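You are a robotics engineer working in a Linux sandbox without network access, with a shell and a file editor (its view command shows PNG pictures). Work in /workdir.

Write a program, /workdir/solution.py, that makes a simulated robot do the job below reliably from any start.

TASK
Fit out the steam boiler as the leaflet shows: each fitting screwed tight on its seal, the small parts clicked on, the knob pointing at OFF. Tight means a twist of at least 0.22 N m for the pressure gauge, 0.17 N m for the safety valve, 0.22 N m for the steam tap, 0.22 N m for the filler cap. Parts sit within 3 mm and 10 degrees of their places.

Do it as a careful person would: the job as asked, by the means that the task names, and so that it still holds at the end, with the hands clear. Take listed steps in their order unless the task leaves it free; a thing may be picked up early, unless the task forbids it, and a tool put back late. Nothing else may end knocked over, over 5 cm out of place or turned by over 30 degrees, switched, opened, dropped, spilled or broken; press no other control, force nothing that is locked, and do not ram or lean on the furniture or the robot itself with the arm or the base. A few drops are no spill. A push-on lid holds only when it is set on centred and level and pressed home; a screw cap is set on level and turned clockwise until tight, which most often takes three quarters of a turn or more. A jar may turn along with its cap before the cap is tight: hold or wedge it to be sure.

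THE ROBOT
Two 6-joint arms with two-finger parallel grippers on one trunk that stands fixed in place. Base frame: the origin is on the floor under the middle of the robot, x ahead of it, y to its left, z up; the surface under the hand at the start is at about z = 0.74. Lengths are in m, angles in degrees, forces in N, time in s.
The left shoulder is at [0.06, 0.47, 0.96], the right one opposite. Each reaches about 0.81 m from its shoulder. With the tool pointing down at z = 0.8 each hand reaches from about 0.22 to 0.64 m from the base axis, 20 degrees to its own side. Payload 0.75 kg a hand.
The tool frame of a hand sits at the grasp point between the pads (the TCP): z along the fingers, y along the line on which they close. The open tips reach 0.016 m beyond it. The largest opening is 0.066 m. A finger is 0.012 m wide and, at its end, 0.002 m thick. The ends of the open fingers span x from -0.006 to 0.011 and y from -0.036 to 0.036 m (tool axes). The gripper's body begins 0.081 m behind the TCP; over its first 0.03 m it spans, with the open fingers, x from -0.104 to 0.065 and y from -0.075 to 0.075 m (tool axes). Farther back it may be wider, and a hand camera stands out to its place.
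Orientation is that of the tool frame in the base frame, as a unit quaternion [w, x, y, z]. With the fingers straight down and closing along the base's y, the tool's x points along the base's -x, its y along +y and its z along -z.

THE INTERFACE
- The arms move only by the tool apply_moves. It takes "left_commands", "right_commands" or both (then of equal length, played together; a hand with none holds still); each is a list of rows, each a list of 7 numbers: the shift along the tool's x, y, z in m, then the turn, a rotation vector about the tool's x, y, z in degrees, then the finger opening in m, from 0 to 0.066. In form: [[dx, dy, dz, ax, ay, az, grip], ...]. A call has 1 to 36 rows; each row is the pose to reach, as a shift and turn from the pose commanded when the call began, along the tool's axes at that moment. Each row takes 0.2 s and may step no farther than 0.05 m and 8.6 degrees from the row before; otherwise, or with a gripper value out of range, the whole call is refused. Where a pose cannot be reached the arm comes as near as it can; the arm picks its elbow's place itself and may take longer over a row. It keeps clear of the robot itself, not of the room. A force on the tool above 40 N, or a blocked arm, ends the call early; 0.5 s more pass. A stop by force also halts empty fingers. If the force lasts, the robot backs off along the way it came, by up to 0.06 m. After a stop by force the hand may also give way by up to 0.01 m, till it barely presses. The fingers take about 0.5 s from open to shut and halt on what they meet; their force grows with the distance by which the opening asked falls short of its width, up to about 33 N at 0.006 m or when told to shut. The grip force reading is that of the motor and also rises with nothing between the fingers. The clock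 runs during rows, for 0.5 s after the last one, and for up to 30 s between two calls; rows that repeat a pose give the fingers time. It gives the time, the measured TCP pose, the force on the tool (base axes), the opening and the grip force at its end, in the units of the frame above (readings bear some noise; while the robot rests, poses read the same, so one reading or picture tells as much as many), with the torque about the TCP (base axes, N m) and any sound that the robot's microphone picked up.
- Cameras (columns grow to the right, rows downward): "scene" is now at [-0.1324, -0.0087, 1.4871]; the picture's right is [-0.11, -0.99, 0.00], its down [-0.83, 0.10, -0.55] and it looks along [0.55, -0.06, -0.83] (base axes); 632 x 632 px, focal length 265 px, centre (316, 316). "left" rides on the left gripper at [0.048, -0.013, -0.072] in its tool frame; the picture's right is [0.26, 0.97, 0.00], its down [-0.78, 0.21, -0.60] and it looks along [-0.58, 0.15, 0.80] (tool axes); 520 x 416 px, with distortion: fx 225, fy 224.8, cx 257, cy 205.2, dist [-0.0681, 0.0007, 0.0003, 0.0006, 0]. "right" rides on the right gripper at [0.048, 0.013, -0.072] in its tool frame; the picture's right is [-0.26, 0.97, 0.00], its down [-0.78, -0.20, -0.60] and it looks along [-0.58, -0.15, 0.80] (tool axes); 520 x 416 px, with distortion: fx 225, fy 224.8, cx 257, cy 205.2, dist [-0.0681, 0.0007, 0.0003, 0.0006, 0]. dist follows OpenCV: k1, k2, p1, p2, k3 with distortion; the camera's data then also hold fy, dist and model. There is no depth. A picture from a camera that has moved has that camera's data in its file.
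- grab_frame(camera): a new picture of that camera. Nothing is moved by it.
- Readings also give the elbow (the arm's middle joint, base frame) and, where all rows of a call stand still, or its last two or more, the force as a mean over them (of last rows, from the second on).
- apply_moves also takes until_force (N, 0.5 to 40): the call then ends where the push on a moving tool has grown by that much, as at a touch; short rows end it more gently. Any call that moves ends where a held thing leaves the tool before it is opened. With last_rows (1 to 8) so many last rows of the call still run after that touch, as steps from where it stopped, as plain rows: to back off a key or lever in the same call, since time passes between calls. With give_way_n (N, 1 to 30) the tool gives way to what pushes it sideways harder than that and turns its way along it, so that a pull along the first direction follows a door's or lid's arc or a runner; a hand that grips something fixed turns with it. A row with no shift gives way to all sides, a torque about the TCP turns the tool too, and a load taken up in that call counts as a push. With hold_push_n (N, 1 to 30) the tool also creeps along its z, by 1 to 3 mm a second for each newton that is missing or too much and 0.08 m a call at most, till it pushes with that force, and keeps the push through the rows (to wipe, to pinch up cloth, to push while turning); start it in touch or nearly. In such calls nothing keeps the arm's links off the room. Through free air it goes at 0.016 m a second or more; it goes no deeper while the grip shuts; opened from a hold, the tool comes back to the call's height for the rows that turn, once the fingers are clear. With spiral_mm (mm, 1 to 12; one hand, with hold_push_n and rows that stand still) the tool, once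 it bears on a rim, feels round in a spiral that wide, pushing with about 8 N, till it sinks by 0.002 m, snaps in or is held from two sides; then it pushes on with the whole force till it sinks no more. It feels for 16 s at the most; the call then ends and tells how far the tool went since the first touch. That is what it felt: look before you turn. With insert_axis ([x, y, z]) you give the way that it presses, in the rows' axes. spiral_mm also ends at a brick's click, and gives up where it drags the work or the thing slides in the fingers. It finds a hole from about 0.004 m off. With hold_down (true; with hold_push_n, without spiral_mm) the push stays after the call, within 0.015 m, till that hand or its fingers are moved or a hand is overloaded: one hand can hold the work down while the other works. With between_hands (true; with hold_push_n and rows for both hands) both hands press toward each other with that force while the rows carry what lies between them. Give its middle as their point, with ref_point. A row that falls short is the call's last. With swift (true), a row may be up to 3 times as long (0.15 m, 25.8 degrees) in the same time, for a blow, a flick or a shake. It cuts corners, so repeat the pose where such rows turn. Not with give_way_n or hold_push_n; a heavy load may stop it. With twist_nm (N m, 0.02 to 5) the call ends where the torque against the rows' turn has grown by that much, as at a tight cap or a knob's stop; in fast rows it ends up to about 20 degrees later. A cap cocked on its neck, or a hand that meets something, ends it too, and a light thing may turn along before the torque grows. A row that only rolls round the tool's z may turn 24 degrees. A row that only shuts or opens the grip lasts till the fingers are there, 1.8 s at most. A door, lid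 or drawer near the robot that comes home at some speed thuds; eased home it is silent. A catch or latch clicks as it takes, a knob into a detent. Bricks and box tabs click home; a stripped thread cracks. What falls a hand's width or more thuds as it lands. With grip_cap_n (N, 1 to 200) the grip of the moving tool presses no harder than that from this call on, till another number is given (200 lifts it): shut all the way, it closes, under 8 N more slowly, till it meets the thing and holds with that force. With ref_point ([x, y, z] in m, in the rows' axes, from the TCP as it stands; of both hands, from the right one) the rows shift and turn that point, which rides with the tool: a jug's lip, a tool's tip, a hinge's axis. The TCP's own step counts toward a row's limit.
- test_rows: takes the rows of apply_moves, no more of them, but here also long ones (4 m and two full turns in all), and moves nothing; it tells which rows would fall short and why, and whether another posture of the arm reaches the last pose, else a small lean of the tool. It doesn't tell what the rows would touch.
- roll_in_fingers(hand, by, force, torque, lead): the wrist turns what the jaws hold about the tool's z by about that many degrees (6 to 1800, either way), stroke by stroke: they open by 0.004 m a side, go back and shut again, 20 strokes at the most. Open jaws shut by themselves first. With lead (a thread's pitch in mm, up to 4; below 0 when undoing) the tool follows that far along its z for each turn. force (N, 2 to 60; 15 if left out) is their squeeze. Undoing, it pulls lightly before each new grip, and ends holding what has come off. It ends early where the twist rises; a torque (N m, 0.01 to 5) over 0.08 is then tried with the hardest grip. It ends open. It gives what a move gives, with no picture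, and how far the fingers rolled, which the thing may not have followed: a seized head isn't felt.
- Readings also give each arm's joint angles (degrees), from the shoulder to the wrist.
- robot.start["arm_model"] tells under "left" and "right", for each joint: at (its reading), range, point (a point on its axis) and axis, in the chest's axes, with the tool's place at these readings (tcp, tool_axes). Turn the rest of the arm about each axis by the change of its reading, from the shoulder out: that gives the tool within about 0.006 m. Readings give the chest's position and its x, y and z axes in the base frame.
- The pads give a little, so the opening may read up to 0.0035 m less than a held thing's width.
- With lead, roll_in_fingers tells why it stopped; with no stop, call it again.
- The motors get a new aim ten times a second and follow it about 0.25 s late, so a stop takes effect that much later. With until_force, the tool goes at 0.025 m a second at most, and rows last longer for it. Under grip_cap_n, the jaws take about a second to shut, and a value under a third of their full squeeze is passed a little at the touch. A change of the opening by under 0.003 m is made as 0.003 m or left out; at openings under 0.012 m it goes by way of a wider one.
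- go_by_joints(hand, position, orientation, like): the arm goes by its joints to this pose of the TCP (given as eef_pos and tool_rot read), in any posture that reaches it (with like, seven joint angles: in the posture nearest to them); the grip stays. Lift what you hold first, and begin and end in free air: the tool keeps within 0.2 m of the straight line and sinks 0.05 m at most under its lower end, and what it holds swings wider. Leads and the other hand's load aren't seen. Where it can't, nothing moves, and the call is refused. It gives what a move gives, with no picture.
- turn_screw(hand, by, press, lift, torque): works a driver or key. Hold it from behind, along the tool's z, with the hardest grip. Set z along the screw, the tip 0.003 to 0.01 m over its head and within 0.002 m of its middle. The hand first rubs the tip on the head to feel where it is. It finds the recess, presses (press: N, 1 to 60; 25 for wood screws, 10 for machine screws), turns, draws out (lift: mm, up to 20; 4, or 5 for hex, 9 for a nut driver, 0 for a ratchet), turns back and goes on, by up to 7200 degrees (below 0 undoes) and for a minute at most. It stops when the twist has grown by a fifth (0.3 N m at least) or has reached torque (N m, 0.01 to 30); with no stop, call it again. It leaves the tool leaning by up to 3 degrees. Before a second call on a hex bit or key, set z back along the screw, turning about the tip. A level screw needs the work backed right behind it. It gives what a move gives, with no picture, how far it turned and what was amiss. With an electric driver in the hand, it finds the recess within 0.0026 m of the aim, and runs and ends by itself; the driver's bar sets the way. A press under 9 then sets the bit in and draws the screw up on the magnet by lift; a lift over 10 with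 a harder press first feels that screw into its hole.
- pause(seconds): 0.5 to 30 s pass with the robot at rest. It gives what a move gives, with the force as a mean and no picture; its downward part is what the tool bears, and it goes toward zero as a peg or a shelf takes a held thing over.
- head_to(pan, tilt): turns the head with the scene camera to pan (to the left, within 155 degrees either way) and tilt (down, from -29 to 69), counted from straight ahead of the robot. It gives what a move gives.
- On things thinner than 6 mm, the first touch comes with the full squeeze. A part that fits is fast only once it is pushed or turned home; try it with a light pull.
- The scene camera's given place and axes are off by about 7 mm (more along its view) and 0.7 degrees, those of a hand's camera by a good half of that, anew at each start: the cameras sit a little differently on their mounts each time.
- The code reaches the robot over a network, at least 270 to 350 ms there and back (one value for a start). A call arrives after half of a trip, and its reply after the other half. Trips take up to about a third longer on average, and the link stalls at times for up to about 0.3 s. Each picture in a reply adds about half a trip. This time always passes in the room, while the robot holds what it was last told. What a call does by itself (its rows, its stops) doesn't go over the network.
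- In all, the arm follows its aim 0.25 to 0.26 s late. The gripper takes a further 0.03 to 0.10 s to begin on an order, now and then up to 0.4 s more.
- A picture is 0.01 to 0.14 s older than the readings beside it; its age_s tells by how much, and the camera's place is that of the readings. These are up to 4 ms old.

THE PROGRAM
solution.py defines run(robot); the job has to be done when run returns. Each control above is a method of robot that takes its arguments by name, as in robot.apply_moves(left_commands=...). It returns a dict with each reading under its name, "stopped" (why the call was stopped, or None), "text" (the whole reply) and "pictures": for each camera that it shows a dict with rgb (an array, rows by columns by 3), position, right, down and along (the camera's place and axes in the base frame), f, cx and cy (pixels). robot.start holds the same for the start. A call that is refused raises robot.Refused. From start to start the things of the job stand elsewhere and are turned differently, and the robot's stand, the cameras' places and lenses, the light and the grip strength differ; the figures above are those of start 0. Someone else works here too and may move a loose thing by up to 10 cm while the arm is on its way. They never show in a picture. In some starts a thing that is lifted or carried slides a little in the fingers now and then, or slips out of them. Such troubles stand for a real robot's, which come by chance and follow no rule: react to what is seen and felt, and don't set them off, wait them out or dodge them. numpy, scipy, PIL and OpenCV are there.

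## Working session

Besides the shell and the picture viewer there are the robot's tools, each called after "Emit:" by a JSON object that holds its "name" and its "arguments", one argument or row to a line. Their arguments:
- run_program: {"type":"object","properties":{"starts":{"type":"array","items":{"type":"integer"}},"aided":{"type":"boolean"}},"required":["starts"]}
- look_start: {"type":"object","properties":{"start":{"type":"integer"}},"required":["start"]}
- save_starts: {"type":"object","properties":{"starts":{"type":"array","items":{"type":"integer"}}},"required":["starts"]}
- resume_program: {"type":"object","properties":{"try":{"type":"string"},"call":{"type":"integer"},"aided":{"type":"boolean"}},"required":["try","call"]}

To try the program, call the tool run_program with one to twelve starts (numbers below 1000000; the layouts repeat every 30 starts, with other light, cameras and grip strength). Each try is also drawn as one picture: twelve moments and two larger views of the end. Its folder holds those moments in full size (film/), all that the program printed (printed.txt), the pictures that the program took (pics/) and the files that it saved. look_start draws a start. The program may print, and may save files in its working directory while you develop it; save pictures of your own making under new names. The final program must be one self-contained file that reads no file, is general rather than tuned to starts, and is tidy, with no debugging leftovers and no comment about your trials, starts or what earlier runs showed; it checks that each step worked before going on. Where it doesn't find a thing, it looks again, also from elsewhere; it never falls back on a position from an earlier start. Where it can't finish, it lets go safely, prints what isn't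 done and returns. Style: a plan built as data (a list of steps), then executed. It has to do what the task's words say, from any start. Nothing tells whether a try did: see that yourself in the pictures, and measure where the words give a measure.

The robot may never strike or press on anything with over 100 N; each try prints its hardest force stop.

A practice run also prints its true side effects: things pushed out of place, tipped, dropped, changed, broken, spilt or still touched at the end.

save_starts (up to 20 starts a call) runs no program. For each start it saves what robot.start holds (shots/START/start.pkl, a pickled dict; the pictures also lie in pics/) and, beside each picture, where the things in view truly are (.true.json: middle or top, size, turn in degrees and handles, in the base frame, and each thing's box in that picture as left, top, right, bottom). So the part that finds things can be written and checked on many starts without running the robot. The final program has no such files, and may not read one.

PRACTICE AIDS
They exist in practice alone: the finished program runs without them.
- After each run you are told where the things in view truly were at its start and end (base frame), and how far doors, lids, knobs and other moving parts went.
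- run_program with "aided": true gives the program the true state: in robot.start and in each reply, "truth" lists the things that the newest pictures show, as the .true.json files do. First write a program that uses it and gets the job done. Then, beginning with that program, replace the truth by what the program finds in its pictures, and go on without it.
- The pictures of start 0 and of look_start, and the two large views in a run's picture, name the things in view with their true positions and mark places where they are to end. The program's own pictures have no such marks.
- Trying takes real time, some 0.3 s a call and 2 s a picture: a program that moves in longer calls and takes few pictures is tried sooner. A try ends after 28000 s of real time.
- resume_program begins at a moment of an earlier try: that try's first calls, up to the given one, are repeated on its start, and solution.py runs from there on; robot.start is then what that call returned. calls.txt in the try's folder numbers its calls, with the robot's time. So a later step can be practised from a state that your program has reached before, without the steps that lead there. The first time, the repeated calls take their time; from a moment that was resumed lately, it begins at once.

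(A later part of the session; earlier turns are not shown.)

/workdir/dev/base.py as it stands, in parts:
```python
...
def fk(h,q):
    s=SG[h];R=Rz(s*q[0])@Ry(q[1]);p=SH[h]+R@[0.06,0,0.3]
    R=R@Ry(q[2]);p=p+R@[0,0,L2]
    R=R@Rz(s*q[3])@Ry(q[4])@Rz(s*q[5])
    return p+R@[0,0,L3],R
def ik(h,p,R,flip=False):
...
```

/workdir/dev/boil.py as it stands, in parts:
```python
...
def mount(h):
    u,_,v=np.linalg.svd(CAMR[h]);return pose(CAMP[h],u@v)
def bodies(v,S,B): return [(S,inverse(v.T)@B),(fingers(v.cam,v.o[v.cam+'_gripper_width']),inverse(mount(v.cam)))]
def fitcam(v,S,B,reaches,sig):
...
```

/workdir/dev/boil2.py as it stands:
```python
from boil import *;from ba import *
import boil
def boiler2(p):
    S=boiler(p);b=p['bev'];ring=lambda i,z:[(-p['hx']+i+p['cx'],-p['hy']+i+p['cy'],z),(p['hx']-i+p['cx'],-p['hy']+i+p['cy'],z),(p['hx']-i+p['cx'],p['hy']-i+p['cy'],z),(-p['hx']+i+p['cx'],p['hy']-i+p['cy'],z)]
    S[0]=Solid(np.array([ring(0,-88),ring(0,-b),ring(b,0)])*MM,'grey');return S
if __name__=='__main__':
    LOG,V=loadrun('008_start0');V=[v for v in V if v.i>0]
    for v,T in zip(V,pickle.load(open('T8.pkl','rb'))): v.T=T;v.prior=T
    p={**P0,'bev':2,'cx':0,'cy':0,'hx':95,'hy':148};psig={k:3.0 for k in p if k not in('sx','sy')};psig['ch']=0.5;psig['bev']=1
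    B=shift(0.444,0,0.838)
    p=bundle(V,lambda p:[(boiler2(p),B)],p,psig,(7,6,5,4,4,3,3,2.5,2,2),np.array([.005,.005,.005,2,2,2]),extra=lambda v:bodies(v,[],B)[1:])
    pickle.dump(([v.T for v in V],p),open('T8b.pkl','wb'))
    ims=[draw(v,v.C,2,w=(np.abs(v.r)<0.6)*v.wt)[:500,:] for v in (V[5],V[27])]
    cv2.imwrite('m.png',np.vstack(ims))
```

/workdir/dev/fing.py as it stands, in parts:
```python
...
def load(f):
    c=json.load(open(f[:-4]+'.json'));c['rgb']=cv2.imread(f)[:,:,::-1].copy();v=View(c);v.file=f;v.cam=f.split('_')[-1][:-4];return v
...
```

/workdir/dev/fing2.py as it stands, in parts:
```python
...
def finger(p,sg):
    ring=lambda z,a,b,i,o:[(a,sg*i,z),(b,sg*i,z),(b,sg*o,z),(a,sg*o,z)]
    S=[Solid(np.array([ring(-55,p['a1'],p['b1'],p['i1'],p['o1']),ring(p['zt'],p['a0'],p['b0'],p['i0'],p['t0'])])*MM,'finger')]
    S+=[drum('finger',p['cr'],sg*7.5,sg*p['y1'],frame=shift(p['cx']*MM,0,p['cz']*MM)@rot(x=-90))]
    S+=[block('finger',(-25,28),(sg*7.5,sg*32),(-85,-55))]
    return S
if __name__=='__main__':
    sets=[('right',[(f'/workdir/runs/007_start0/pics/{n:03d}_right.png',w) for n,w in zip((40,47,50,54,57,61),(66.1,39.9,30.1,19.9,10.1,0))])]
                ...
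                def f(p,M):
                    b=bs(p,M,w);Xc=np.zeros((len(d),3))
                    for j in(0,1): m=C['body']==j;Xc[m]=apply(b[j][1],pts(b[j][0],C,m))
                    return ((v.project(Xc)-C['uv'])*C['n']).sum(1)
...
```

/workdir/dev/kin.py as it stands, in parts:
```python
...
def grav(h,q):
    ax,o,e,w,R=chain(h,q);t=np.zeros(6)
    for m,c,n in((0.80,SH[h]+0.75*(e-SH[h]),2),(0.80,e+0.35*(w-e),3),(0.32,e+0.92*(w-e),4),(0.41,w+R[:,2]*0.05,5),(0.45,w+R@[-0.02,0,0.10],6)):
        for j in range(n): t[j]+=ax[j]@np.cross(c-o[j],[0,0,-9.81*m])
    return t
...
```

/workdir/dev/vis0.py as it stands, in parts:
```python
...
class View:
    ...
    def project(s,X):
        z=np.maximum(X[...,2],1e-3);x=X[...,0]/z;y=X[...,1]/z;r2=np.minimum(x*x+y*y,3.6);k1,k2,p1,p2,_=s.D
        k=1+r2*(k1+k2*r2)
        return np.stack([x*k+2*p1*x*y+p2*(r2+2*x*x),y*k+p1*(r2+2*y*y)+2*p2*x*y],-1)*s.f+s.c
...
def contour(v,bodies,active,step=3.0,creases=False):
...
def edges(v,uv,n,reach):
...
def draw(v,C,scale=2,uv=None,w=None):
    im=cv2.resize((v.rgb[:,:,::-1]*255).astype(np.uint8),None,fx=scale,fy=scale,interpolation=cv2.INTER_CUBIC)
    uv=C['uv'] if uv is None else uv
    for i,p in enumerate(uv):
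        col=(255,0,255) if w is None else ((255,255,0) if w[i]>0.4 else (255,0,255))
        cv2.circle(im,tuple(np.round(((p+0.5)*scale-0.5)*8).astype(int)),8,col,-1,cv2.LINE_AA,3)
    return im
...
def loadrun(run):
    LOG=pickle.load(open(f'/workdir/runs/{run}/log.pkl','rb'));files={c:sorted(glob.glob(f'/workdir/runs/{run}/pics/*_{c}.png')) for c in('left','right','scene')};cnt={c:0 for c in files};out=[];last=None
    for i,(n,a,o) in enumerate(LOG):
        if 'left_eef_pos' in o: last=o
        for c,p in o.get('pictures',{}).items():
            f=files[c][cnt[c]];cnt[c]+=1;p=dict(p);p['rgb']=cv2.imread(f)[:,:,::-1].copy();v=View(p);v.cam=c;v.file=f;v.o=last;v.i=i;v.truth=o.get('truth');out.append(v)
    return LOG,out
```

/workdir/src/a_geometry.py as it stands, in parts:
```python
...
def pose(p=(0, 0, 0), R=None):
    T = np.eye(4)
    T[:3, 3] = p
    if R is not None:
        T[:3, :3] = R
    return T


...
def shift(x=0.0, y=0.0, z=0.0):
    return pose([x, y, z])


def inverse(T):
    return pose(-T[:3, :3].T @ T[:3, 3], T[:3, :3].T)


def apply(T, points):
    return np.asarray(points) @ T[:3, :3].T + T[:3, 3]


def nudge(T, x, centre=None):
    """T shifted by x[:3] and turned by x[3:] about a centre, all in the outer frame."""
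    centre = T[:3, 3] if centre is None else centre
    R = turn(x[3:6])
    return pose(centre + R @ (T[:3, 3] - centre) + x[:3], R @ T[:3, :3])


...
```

View /workdir/dev/m.png

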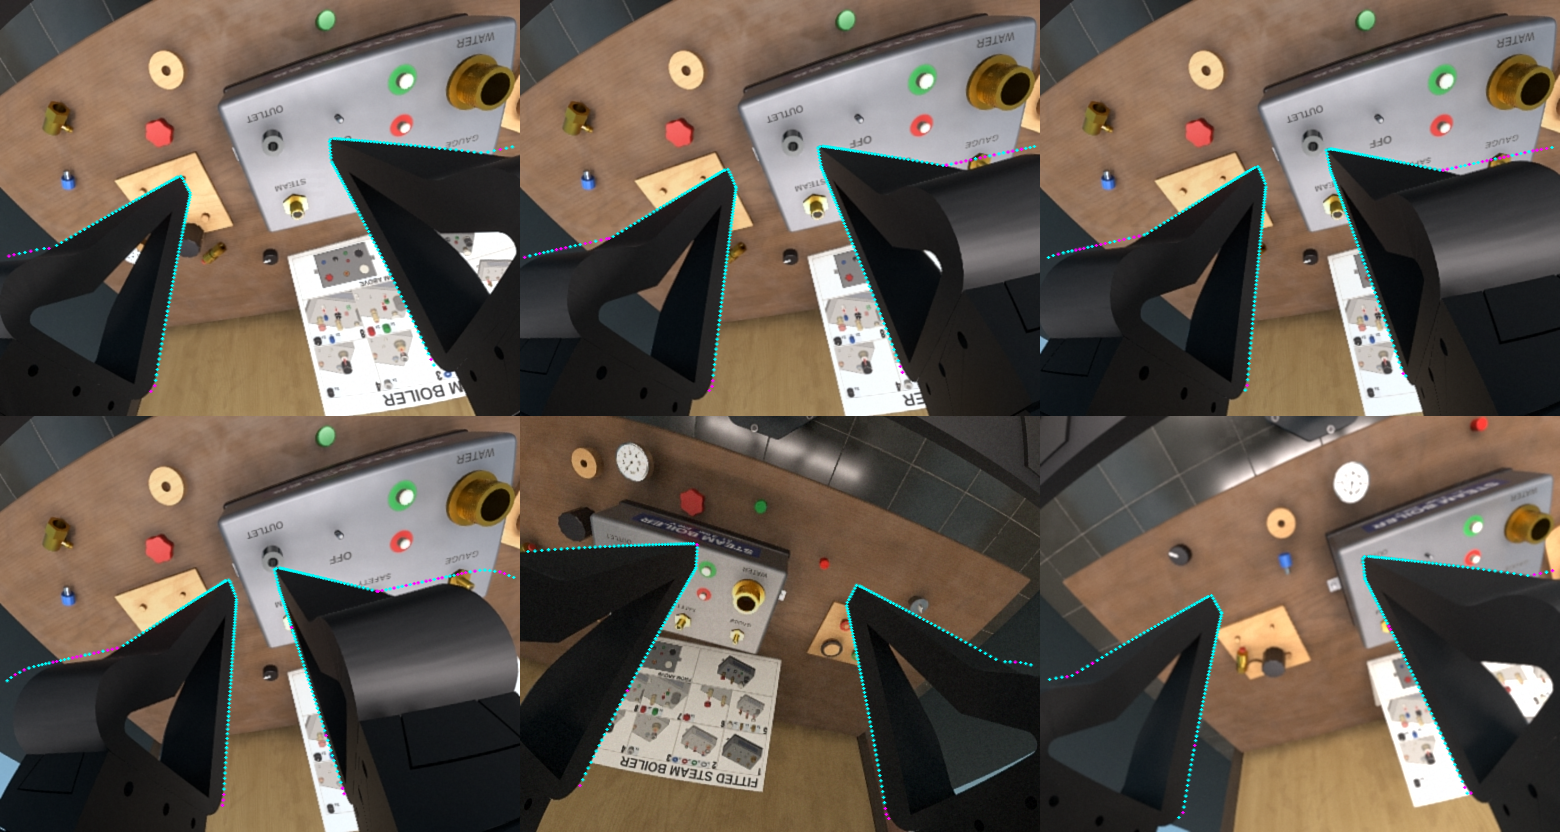

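```bash
cd /workdir/dev && cat > t4.py <<'E'
from kin import *
LOG,V=loadrun('008_start0');V=[v for v in V if v.i>0];Ts,p=pickle.load(open('T8b.pkl','rb'))
MT={'left':nudge(mount('left'),np.array([.00099,-.00049,.0051,-.19,.09,0])),'right':nudge(mount('right'),np.array([-.0004,-.00015,-.0013,-.08,.3,-.03]))}
B=np.array([0.444,0,0.838])
for v,T in zip(V,Ts):
    v.T=T;v.tool=v.read@inverse(mount(v.cam));v.q=ik(v.cam,v.tool[:3,3],v.tool[:3,:3]);v.g=grav(v.cam,v.q)
    j=v.i
    while LOG[j][0]!='apply_moves': j-=1
def dq(x):
    out=[]
    for v in V:
        Tt=v.T.copy();Tt[:3,3]=B+(Tt[:3,3]-B)*(1+x[3]/100)+x[:3]/1000;Tt=Tt@inverse(MT[v.cam])
        out.append(ik(v.cam,Tt[:3,3],Tt[:3,:3])-v.q)
    return np.array(out)
L=np.array([v.cam=='left' for v in V])
def res(x):
    r=[]
    for v in V:
        y=x[4:].reshape(2,-1)[int(v.cam=='right')];p_,R=fk(v.cam,v.q+y[:6]);Tt=v.T.copy();Tt[:3,3]=B+(Tt[:3,3]-B)*(1+x[3]/100)+x[:3]/1000;Tt=Tt@inverse(MT[v.cam])
        r.append((Tt[:3,3]-Tt[:3,2]*0.2-(p_-R[:,2]*0.2))*1000)
    return np.r_[np.ravel(r),x[4:]/3]
s=least_squares(res,np.zeros(16),loss='soft_l1');print(s.x);D=dq(s.x);r=s.fun[:3*len(V)].reshape(-1,3)
for v,d,a in sorted(zip(V,D,r),key=lambda t:(t[0].cam,t[0].g[4])): print(v.cam[0],v.file[-13:-9],np.round(v.q),np.round(v.g[3:],2),np.round(d,1),np.round(a,1),len(v.C['P']) if hasattr(v,'C') else '')
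E
python3 t4.py
```

```text
[-9.835  4.876  3.294 -1.629  1.162  0.283 -0.396 -0.    -0.    -0.     0.53  -0.082  0.007  0.    -0.    -0.   ]
l /263 [  41.   27.   69.    0.   82. -107.] [-0.09 -0.01 -0.  ] [-0.3  0.8 -0.8  0.   1.5 -3.5] [ 9.7  7.8 -2. ] 
l /164 [  39.   30.   65.    0.   76. -112.] [-0.08  0.07 -0.01] [ 0.2  0.7 -0.3 -0.3  1.  -2.6] [ 6.4  5.6 -4.2] 
l /203 [57. 33. 64. -0. 79. -2.] [-0.    0.14 -0.  ] [ 1.1  0.8 -1.4 -2.3  1.9 -1.3] [ 2.  -1.4  0.6] 
l /234 [  50.   41.   46.    0.   71. -119.] [-0.08  0.2  -0.03] [ 1.3  0.4 -0.7 -2.6  1.5 -1.2] [-0.5 -0.8  0.5] 
l /180 [  48.   40.   44.    0.   72. -102.] [-0.09  0.25 -0.04] [ 1.2  0.4 -0.7 -2.6  1.4 -1.2] [-0.4 -0.7  0.4] 
l /227 [ 42.  30.  69.   0.  50. 156.] [0.03 0.26 0.02] [ 1.3 -0.2  0.3 -3.1  1.  -0.9] [-2.3  0.5  0.6] 
l /175 [ 56.  25.  66.   0.  73. -29.] [-0.05  0.26 -0.01] [ 1.6 -0.3  1.7 -3.4 -1.2 -0.5] [-4.5  0.1 -6. ] 
l /257 [58. 28. 76. -0. 52. 79.] [0.08 0.28 0.04] [ 1.1  0.4 -0.9 -2.3  1.9 -1.4] [ 1.2 -0.3  2. ] 
l /279 [52. 24. 75. -0. 62. 25.] [0.04 0.29 0.01] [ 1.1  0.5 -0.9 -2.6  1.5 -1.3] [ 1.1 -0.7  0.5] 
l /198 [ 51.  17.  82.   0.  51. -96.] [-0.09  0.31 -0.04] [ 1.3  0.6 -1.1 -2.5  1.9 -1.3] [ 0.5 -1.8  1.3] 
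l /214 [ 46.  34.  67.   0.  42. 159.] [0.03 0.32 0.02] [ 1.2 -0.3  0.6 -2.9  0.6 -1. ] [-2.   1.5 -0.2] 
l /273 [ 38.  24.  68.   0.  60. -64.] [-0.08  0.33 -0.04] [ 1.6 -0.3  0.5 -3.2  0.5 -0.8] [-4.1 -1.   0.1] 
l /252 [ 41.  23.  76.   0.  43. 158.] [0.03 0.33 0.02] [ 1.4 -0.2  0.2 -3.4  1.1 -0.6] [-3.1 -0.2  0.7] 
l /158 [  49.   41.   53.    0.   47. -152.] [-0.04  0.34 -0.03] [ 1.2 -0.4  0.9 -2.7  0.3 -1. ] [-1.9  1.6 -0.3] 
l /245 [  54.   13.   98.   -0.   30. -150.] [-0.04  0.34 -0.03] [ 1.6  0.1 -0.1 -3.7  1.1 -0.1] [-3.1 -0.9 -0.5] 
l /192 [58. 24. 77.  0. 52. 15.] [0.02 0.37 0.01] [ 1.1  0.5 -0.9 -2.5  1.4 -1.3] [ 1.2 -0.8  0.3] 
l /209 [ 40.   4. 103.   1.  45.  -8.] [-0.01  0.38 -0.  ] [ 0.9  0.3 -0.1 -1.8  0.6 -2.2] [ 1.   1.8 -1.3] 
l /240 [ 46.  -6. 117.   0.  37. -10.] [-0.01  0.41 -0.01] [ 0.5  0.1 -0.1 -1.1  0.7 -3.3] [ 1.7  3.2 -0.3] 
l /221 [ 41.   0. 116.   1.  29. -35.] [-0.05  0.43 -0.03] [ 1.1  0.3 -0.4 -2.1  1.1 -1.8] [0.3 0.  0.1] 
l /187 [51. 17. 97.  0. 25. 84.] [0.08 0.43 0.06] [ 1.4  0.1  1.  -4.6 -0.7  0.2] [-3.3  1.6 -5.4] 
l /268 [58. 20. 88. -0. 36. 27.] [0.04 0.44 0.02] [ 1.1  0.4 -0.7 -2.6  1.4 -1.2] [ 0.9 -0.5  0.6] 
l /169 [ 49.  -4. 112.   0.  37.   9.] [0.01 0.44 0.01] [ 1.2  0.3 -0.5 -2.7  1.2 -1.1] [-0.1 -0.6  0.2] 
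r 383_ [  42.   31.   64.    0.   78. -134.] [-0.07  0.02 -0.01] [ 0.5  0.6 -1.8 -1.   2.9  4. ] [2.7 1.5 3.9] 
r 357_ [54. 30. 62.  0. 83. 71.] [0.08 0.08 0.01] [ 0.5  0.2 -0.5 -0.9  1.   4.3] [0.5 0.9 0.6] 
r 378_ [ 50.  35.  53.   0.  89. -57.] [-0.08  0.09 -0.  ] [ 0.6 -0.  -0.2 -1.   0.9  4.3] [-0.7  0.8  0.4] 
r 307_ [  44.   13.   90.    0.   65. -108.] [-0.09  0.11 -0.02] [-0.1  0.5 -0.7  0.3  1.5  3.1] [ 5.4 -1.4 -0.2] 
r 313_ [  52.   42.   44.    0.   75. -153.] [-0.04  0.12 -0.01] [ 0.6 -0.4  0.6 -1.1  0.4  4.4] [-1.  -0.4  0.1] 
r 352_ [ 40.  30.  67.   0.  78. -35.] [-0.05  0.12 -0.  ] [ 0.   0.8 -1.   0.3  1.6  3.4] [ 5.6 -1.2 -2. ] 
r 297_ [ 52.  30.  60.   0.  81. -71.] [-0.09  0.13 -0.01] [ 0.4  0.3 -0.7 -0.6  1.3  4. ] [1.6 0.6 0.4] 
r 335_ [ 46.  18.  83.   0.  68. -70.] [-0.08  0.16 -0.02] [ 0.5 -0.4  1.  -0.6 -0.3  3.9] [-1.3 -1.7 -2.5] 
r 292_ [ 50.  36.  54.   0.  82. -34.] [-0.05  0.16 -0.01] [ 0.5  0.2 -0.5 -0.7  1.2  4.2] [1.1 0.4 0.1] 
r 302_ [52. 25. 77.  0. 69. -2.] [-0.01  0.19 -0.  ] [ 0.8 -0.2  1.  -1.4 -0.9  4.3] [-2.7  0.3 -4.6] 
r 399_ [ 60.  38.  57.   0.  61. 111.] [0.08 0.22 0.03] [ 0.5 -0.7  1.  -0.8 -0.3  4.1] [-0.5 -2.3  0.3] 
r 373_ [48. 28. 67.  0. 68. 61.] [0.07 0.23 0.02] [ 0.6  0.1 -0.4 -1.1  1.   4.3] [-0.1  1.3  0.3] 
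r 394_ [ 48.  23.  79.   0.  64. -39.] [-0.06  0.23 -0.01] [ 0.5 -0.  -0.1 -0.7  0.9  4. ] [0.1 0.1 0.1] 
r 319_ [48. 26. 76.  0. 64. 14.] [0.02 0.23 0.01] [ 0.6 -0.2  0.2 -0.9  0.5  4.2] [-0.7 -0.1 -0.4] 
r 368_ [40. 18. 78.  0. 67. -5.] [-0.01  0.27 -0.  ] [ 0.6 -0.7  1.6 -0.7 -0.9  4.1] [-2.7 -2.  -3.5] 
r 286_ [  37.    9.  102.    0.   36. -147.] [-0.05  0.3  -0.03] [-0.3  1.  -2.3  1.5  3.8  2.2] [ 9.7 -0.1  4. ] 
r 340_ [  43.   -6.  114.    0.   36. -149.] [-0.04  0.31 -0.03] [ 0.4  0.   0.1 -0.6  0.6  3.8] [ 0.4 -0.2 -1.1] 
r 362_ [ 46.   2. 115.   0.  33. -62.] [-0.07  0.36 -0.04] [ 0.9 -0.3  0.2 -1.4  0.8  4.7] [-2.2  0.6  0.5] 
r 389_ [ 49.   8. 101.   0.  39. -47.] [-0.06  0.39 -0.03] [ 0.6 -0.1  0.  -0.8  0.9  4.1] [-0.5  0.2  0.2] 
r 324_ [  41.   -1.  111.    1.   31. -100.] [-0.09  0.4  -0.06] [ 0.6  0.  -0.  -0.8  0.8  4. ] [ 0.1  0.5 -0.6] 
r 347_ [54. 22. 81.  0. 44. 47.] [0.06 0.4  0.03] [ 0.5 -0.1 -0.2 -0.9  0.9  4.2] [-0.1  0.2  1.2] 
r 330_ [ 46.  15.  96.   1.  29. -32.] [-0.05  0.47 -0.03] [ 0.5 -0.1  0.  -0.3  0.8  3.5] [ 0.2 -0.5  0.2] 
```

```bash
cd /workdir/dev && cat > t5.py <<'E'
from kin import *
from fing2 import finger
FP={'zt':16.0,'a0':-0.65,'b0':9.17,'i0':0,'t0':1.93,'a1':-26.43,'b1':23.35,'i1':7.13,'o1':32.91,'cx':16.6,'cz':-51.1,'cr':13,'y1':31}
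LOG,V=loadrun('008_start0');V=[v for v in V if v.i>0];Ts,p=pickle.load(open('T8b.pkl','rb'))
MT={'left':nudge(mount('left'),np.array([.00099,-.00049,.0051,-.19,.09,0])),'right':nudge(mount('right'),np.array([-.0004,-.00015,-.0013,-.08,.3,-.03]))}
for v in V: v.tool=v.read@inverse(mount(v.cam));v.q=ik(v.cam,v.tool[:3,3],v.tool[:3,:3])
S=boiler2(p);B0=np.array([0.444,0,0.838])
x=np.r_[-9.8,4.9,3.3,-1.6, 1.15,0.4,-0.7,-2.6,1.45,-1.25, 0.5,0.1,-0.5,-0.8,1.1,4.1]
def cam(v,x):
    y=x[4:].reshape(2,-1)[int(v.cam=='right')];return pose(*fk(v.cam,v.q+y))@MT[v.cam]
def Bm(x):
    T=pose(B0+x[:3]/1000);T[:3,:3]*=1+x[3]/100;return T
for reach in(8,6,4,3,2,2):
    D=[]
    for v in V:
        T=cam(v,x);s=1+x[3]/100;T[:3,3]=B0+(T[:3,3]-B0-x[:3]/1000)/s;v.T=T
        C=contour(v,[(S,inverse(T)@pose(B0))]+[(finger(FP,sg),inverse(MT[v.cam])@shift(y=sg*0.033)) for sg in(-1,1)],[0]);d,w=edges(v,C['uv'],C['n'],reach);D.append((v,C,C['uv']+d[:,None]*C['n'],w))
    def res(x): return [w*((v.project(apply(inverse(cam(v,x))@Bm(x),C['P']))-t)*C['n']).sum(1) for v,C,t,w in D]
    x=least_squares(lambda x:np.concatenate(res(x)),x,loss='cauchy',f_scale=reach/4,max_nfev=6).x;R=res(x);print(reach,x,np.median(np.abs(np.concatenate(R))))
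print([(v.file[-13:-9].strip('/_'),round(float(np.mean(np.abs(r[w>.5])<0.6)),2)) for (v,C,t,w),r in zip(D,R)])
ims=[draw(v,C,1) for v,C,t,w in D if v.file[-13:-9].strip('/_') in('263','164','175','187','286','307')]
cv2.imwrite('m.png',np.vstack([np.hstack(ims[:3]),np.hstack(ims[3:])]))
E
time python3 t5.py
```

```text
8 [-8.498  4.378 -0.329 -0.931  1.043  0.433 -0.255 -2.4    0.877 -1.595  0.454 -0.208  0.641 -0.976  0.162  3.952] 0.6072374259262984
6 [-8.16   4.446 -0.627 -0.818  1.019  0.389 -0.133 -2.406  0.749 -1.625  0.431 -0.246  0.782 -0.982  0.009  3.947] 0.5248504888176166
4 [-8.063  4.572 -0.519 -0.81   1.004  0.348 -0.068 -2.421  0.692 -1.619  0.43  -0.241  0.785 -0.986 -0.017  3.956] 0.463463074332761
3 [-8.046  4.604 -0.438 -0.803  0.999  0.324 -0.039 -2.427  0.67  -1.608  0.432 -0.232  0.77  -0.989 -0.009  3.963] 0.43285737310511735
2 [-8.097  4.6   -0.263 -0.811  0.999  0.292 -0.021 -2.428  0.671 -1.595  0.443 -0.239  0.757 -0.999  0.019  3.981] 0.3957176706260925
2 [-8.101  4.611 -0.295 -0.812  0.998  0.295 -0.02  -2.428  0.67  -1.594  0.445 -0.228  0.744 -1.002  0.031  3.99 ] 0.39492770722523807
[('158', 0.56), ('164', 0.83), ('169', 0.81), ('175', 0.7), ('180', 0.7), ('187', 0.66), ('192', 0.57), ('198', 0.53), ('203', 0.63), ('209', 0.57), ('214', 0.84), ('221', 0.92), ('227', 0.47), ('234', 0.74), ('240', 0.71), ('245', 0.39), ('252', 0.54), ('257', 0.75), ('263', 0.76), ('268', 0.53), ('273', 0.91), ('279', 0.4), ('286', 0.65), ('292', 0.84), ('297', 0.83), ('302', 0.46), ('307', 0.7), ('313', 0.56), ('319', 0.54), ('324', 0.8), ('330', 0.79), ('335', 0.8), ('340', 0.78), ('347', 0.32), ('352', 0.65), ('357', 0.55), ('362', 0.92), ('368', 0.84), ('373', 0.42), ('378', 0.86), ('383', 0.4), ('389', 0.85), ('394', 0.91), ('399', 0.34)]
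real	0m6.355s
user	0m9.167s
sys	0m0.148s
```

View /workdir/dev/m.png

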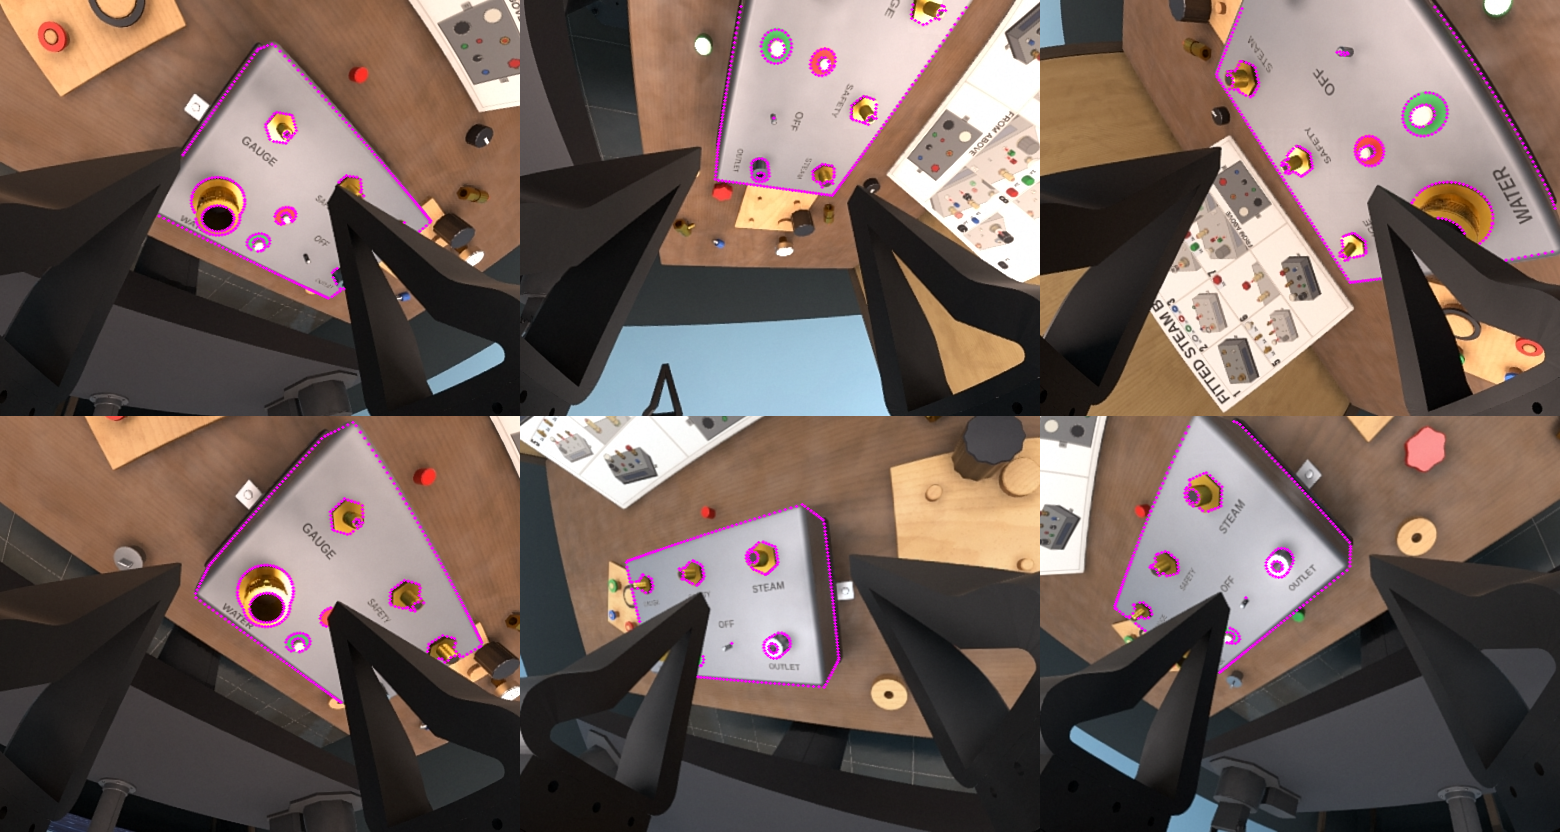

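```bash
cd /workdir/dev && cat > kba.py <<'E'
from kin import *
from fing2 import finger
FP={'zt':16.0,'a0':-0.65,'b0':9.17,'i0':0,'t0':1.93,'a1':-26.43,'b1':23.35,'i1':7.13,'o1':32.91,'cx':16.6,'cz':-51.1,'cr':13,'y1':31}
FS={sg:finger(FP,sg) for sg in(-1,1)}
def prep(V):
    for v in V: v.tool=v.read@inverse(mount(v.cam));v.q=ik(v.cam,v.tool[:3,3],v.tool[:3,:3]);v.g=grav(v.cam,v.q);v.x=np.zeros(6);v.wd=v.o[v.cam+'_gripper_width']
def mt(h,p): return nudge(mount(h),np.array([p.get(h[0]+'m%d'%i,0) for i in range(6)])*[1e-3,1e-3,1e-3,1,1,1])
def cam(v,p):
    h=v.cam;q=v.q+[p.get(h[0]+'q%d'%i,0)+p.get('flex%d'%i,0)*v.g[i]+p.get(h[0]+'flex%d'%i,0)*v.g[i]+p.get(h[0]+'gain%d'%i,0)*v.q[i]/100 for i in range(6)]
    return nudge(pose(*fk(h,q))@mt(h,p),v.x)
def isarm(k): return k[1:2] in('q','m') and k[0] in 'lr' and k[2:].isdigit() or 'flex' in k or 'gain' in k
def kba(V,scene,p,psig,reaches,camsig=np.array([.0003]*3+[.1]*3),active=None,creases=False,wfun=None,step=3.0,sig=1.0,quiet=False):
    keys=list(psig);p0=dict(p);p=dict(p);n=len(keys)
    for reach in reaches:
        W=scene(p);dp=[{**p,k:p[k]+1e-3*psig[k]} for k in keys];dW=[None if isarm(k) else scene(a) for k,a in zip(keys,dp)];data=[]
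        for v in V:
            v.T=cam(v,p);bs=[(s,inverse(v.T)@T) for s,T in W]+[(FS[sg],inverse(mt(v.cam,p))@shift(y=sg*v.wd/2)) for sg in(-1,1)]
            C=contour(v,bs,active if active is not None else range(len(W)),step,creases);v.C=None
            if C is None or len(C['P'])<8: continue
            d,w=edges(v,C['uv'],C['n'],reach)
            if wfun: w=w*wfun(C)
            def world(W):
                X=np.zeros((len(d),3))
                for b in np.unique(C['body']): m=C['body']==b;X[m]=apply(W[b][1],pts(W[b][0],C,m))
                return X
            X=world(W);f=lambda X,T:((v.project(apply(inverse(T),X))-C['uv'])*C['n']).sum(1);f0=f(X,v.T)
            Jp=np.stack([((f(X,cam(v,a)) if w_ is None else f(world(w_),v.T))-f0)*1e3 for w_,a in zip(dW,dp)],1);Jc=np.stack([(f(X,nudge(v.T,np.eye(6)[i]*camsig*1e-3))-f0)*1e3 for i in range(6)],1)
            data.append((v,C,f0-d,w,Jp,Jc))
        x=np.zeros(n);xc=[np.zeros(6) for _ in data];z0=np.array([(p[k]-p0[k])/psig[k] for k in keys])
        for it in range(6):
            H=np.eye(n);g=z0.copy();tmp=[]
            for (v,C,r,w,Jp,Jc),c in zip(data,xc):
                rr=r+Jp@x+Jc@c;Wt=w/(1+(rr/(0.25*reach))**2)**2/sig**2
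                A=np.linalg.inv(Jc.T@(Wt[:,None]*Jc)+np.eye(6));Bm=Jp.T@(Wt[:,None]*Jc);gc=Jc.T@(Wt*r)+v.x/camsig
                H+=Jp.T@(Wt[:,None]*Jp)-Bm@A@Bm.T;g+=Jp.T@(Wt*r)-Bm@A@gc;tmp.append((A,Bm,gc))
            x=-np.linalg.solve(H,g);xc=[-A@(gc+Bm.T@x) for A,Bm,gc in tmp]
        for k,a in zip(keys,x): p[k]+=a*psig[k]
        R=[];WW=[]
        for (v,C,r,w,Jp,Jc),c in zip(data,xc): v.x=v.x+c*camsig;v.C=C;v.r=r+Jp@x+Jc@c;v.wt=w;R.append(v.r);WW.append(w)
        R=np.concatenate(R);WW=np.concatenate(WW)
    print('n',len(R),'med',np.median(np.abs(R[WW>0.3])).round(3),'inl',np.mean(np.abs(R[WW>0.3])<0.7).round(2),'nudge',np.std([v.x for v in V],0)*[1e3,1e3,1e3,1,1,1],flush=True)
    sd=np.sqrt(np.diag(np.linalg.inv(H)))
    if not quiet: print(', '.join('%s=%.2f'%(k,p[k])+('(%.1f)'%(s*psig[k]) if s*psig[k]>0.25 else '') for k,s in zip(keys,sd)))
    return p
if __name__=='__main__':
    LOG,V=loadrun('008_start0');V=[v for v in V if v.i>0];prep(V);Ts,p=pickle.load(open('T8b.pkl','rb'))
    p={k:a*0.992 for k,a in p.items()};p.update(sx=56,kx=-37,ky=-35.5,kr=3,kh=14,X=435.5,Y=4.6,Z=838,yaw=0)
    psig={k:2.0 for k in p if k not in('sx','sy')};psig['ch']=0.5;psig['bev']=1;psig['yaw']=0.3
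    for h,q,m in(('l',[1,.3,0,-2.43,.67,-1.6],[.99,-.49,5.1,-.19,.09,0]),('r',[.44,-.23,.74,-1,.03,4],[-.4,-.15,-1.3,-.08,.3,-.03])):
        for i in range(6): p[h+'q%d'%i]=q[i];psig[h+'q%d'%i]=2;p[h+'m%d'%i]=m[i];psig[h+'m%d'%i]=.3
    sc=lambda p:[(boiler2(p),shift(p['X']*MM,p['Y']*MM,p['Z']*MM)@rot(z=p['yaw']))]
    p=kba(V,sc,p,psig,(5,4,3,3,2,2),camsig=np.array([.0001]*3+[.03]*3))
    for i in range(1,6): p['flex%d'%i]=0;psig['flex%d'%i]=[0,.2,.3,2,2,2][i]
    p=kba(V,sc,p,psig,(3,2,2,2),camsig=np.array([.0001]*3+[.03]*3))
    p=kba(V,sc,p,psig,(2,2,2),camsig=np.array([.0005]*3+[.2]*3))
    pickle.dump(p,open('p8.pkl','wb'))
    ims=[draw(v,v.C,2,w=(np.abs(v.r)<0.6)*v.wt)[:500,:] for v in (V[5],V[27])]
    cv2.imwrite('m.png',np.vstack(ims))
E
time python3 kba.py
```

```text
n 16068 med 0.206 inl 0.86 nudge [0.044 0.053 0.039 0.019 0.015 0.012]
hx=92.95, hy=145.75, gx=56.07, gy=100.10, tx=55.92, ty=-100.06, wx=-35.92, wy=100.26, rx=-10.08, ry=30.06, nx=-56.13, ny=30.13, kx=-39.08, ky=-34.96, ox=-36.10, oy=-105.04, gR=13.52, sR=15.08, tR=16.80, hexh=4.74, gr=4.79, sr=6.45, tr=8.20, gh=22.76, sh=22.82, th=22.75, gb=2.19, sb=3.74, tb=5.41, wR=25.89, wf=4.43(0.3), wr=19.25, wh=30.70, wb=14.13, rR=11.86, nR=13.43, rr=4.73, nr=6.32, lh=8.63, kr=2.85, kh=11.94(0.4), orr=10.93, oh=19.86, ob=5.06, ch=0.71, bev=3.28, cx=4.93, cy=-0.37, X=434.81, Y=5.11, Z=839.85(0.5), yaw=-0.03, lq0=1.05, lm0=0.34, lq1=0.20, lm1=-0.27, lq2=-0.10, lm2=5.48, lq3=-2.55, lm3=-0.19, lq4=0.85, lm4=-0.03, lq5=-1.48, lm5=-0.04, rq0=0.53, rm0=-0.72, rq1=-0.25, rm1=0.16, rq2=0.49, rm2=-1.13, rq3=-1.09, rm3=-0.13, rq4=0.17, rm4=0.35, rq5=4.49, rm5=-0.35
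n 16096 med 0.189 inl 0.87 nudge [0.04  0.042 0.029 0.015 0.014 0.01 ]
hx=93.00, hy=145.75, gx=56.05, gy=100.16, tx=55.92, ty=-100.11, wx=-36.01, wy=100.24, rx=-10.13, ry=30.04, nx=-56.20, ny=30.08, kx=-39.15, ky=-35.00, ox=-36.19, oy=-105.04, gR=13.56, sR=15.12, tR=16.83, hexh=4.63, gr=4.76, sr=6.44, tr=8.19, gh=22.79, sh=22.79, th=22.79, gb=2.19, sb=3.75, tb=5.42, wR=25.89, wf=4.46(0.3), wr=19.24, wh=30.78, wb=14.14, rR=11.87, nR=13.43, rr=4.73, nr=6.32, lh=8.58, kr=2.85, kh=11.83(0.4), orr=10.92, oh=19.97, ob=5.06, ch=0.65, bev=3.35, cx=4.94, cy=-0.25, X=436.91(0.3), Y=5.11, Z=836.86(0.6), yaw=0.00, lq0=0.90, lm0=0.29, lq1=0.97, lm1=-0.20, lq2=-0.55, lm2=5.65, lq3=-2.56, lm3=-0.18, lq4=0.65, lm4=-0.00, lq5=-1.60, lm5=-0.08, rq0=0.39, rm0=-0.60, rq1=0.57, rm1=0.19, rq2=-0.04, rm2=-1.03, rq3=-1.11, rm3=-0.10, rq4=0.02, rm4=0.34, rq5=4.37, rm5=-0.35, flex1=-0.04, flex2=0.07, flex3=-0.20, flex4=-0.04, flex5=0.70(0.5)
n 16112 med 0.158 inl 0.9 nudge [0.139 0.129 0.195 0.058 0.051 0.048]
hx=93.00, hy=145.58, gx=56.03, gy=100.13, tx=55.95, ty=-99.98, wx=-35.95, wy=100.23, rx=-10.08, ry=30.06, nx=-56.10, ny=30.12, kx=-39.05, ky=-34.90, ox=-36.06, oy=-104.94, gR=13.59, sR=15.14, tR=16.84, hexh=4.52, gr=4.82, sr=6.43, tr=8.17, gh=22.77, sh=22.70, th=22.74, gb=2.19, sb=3.75, tb=5.40, wR=25.87, wf=4.63(0.3), wr=19.26, wh=30.83, wb=14.15, rR=11.86, nR=13.41, rr=4.71, nr=6.30, lh=8.64, kr=2.83, kh=11.79(0.4), orr=10.92, oh=19.98, ob=5.07, ch=0.64, bev=3.46, cx=4.90, cy=-0.13, X=435.61(0.7), Y=4.89(0.5), Z=836.68(1.1), yaw=-0.15, lq0=1.01, lm0=0.30, lq1=0.91, lm1=-0.17, lq2=-0.31(0.6), lm2=5.61(0.3), lq3=-2.58, lm3=-0.17, lq4=0.59, lm4=-0.03, lq5=-1.64(0.3), lm5=-0.11, rq0=0.46, rm0=-0.55, rq1=0.54, rm1=0.20, rq2=0.08(0.6), rm2=-1.02(0.3), rq3=-1.07, rm3=-0.12, rq4=0.17, rm4=0.31, rq5=4.57(0.3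), rm5=-0.34, flex1=-0.04, flex2=0.05, flex3=-0.13(0.6), flex4=-0.04(0.3), flex5=1.16(1.2)
real	0m19.830s
user	0m21.688s
sys	0m0.192s
```

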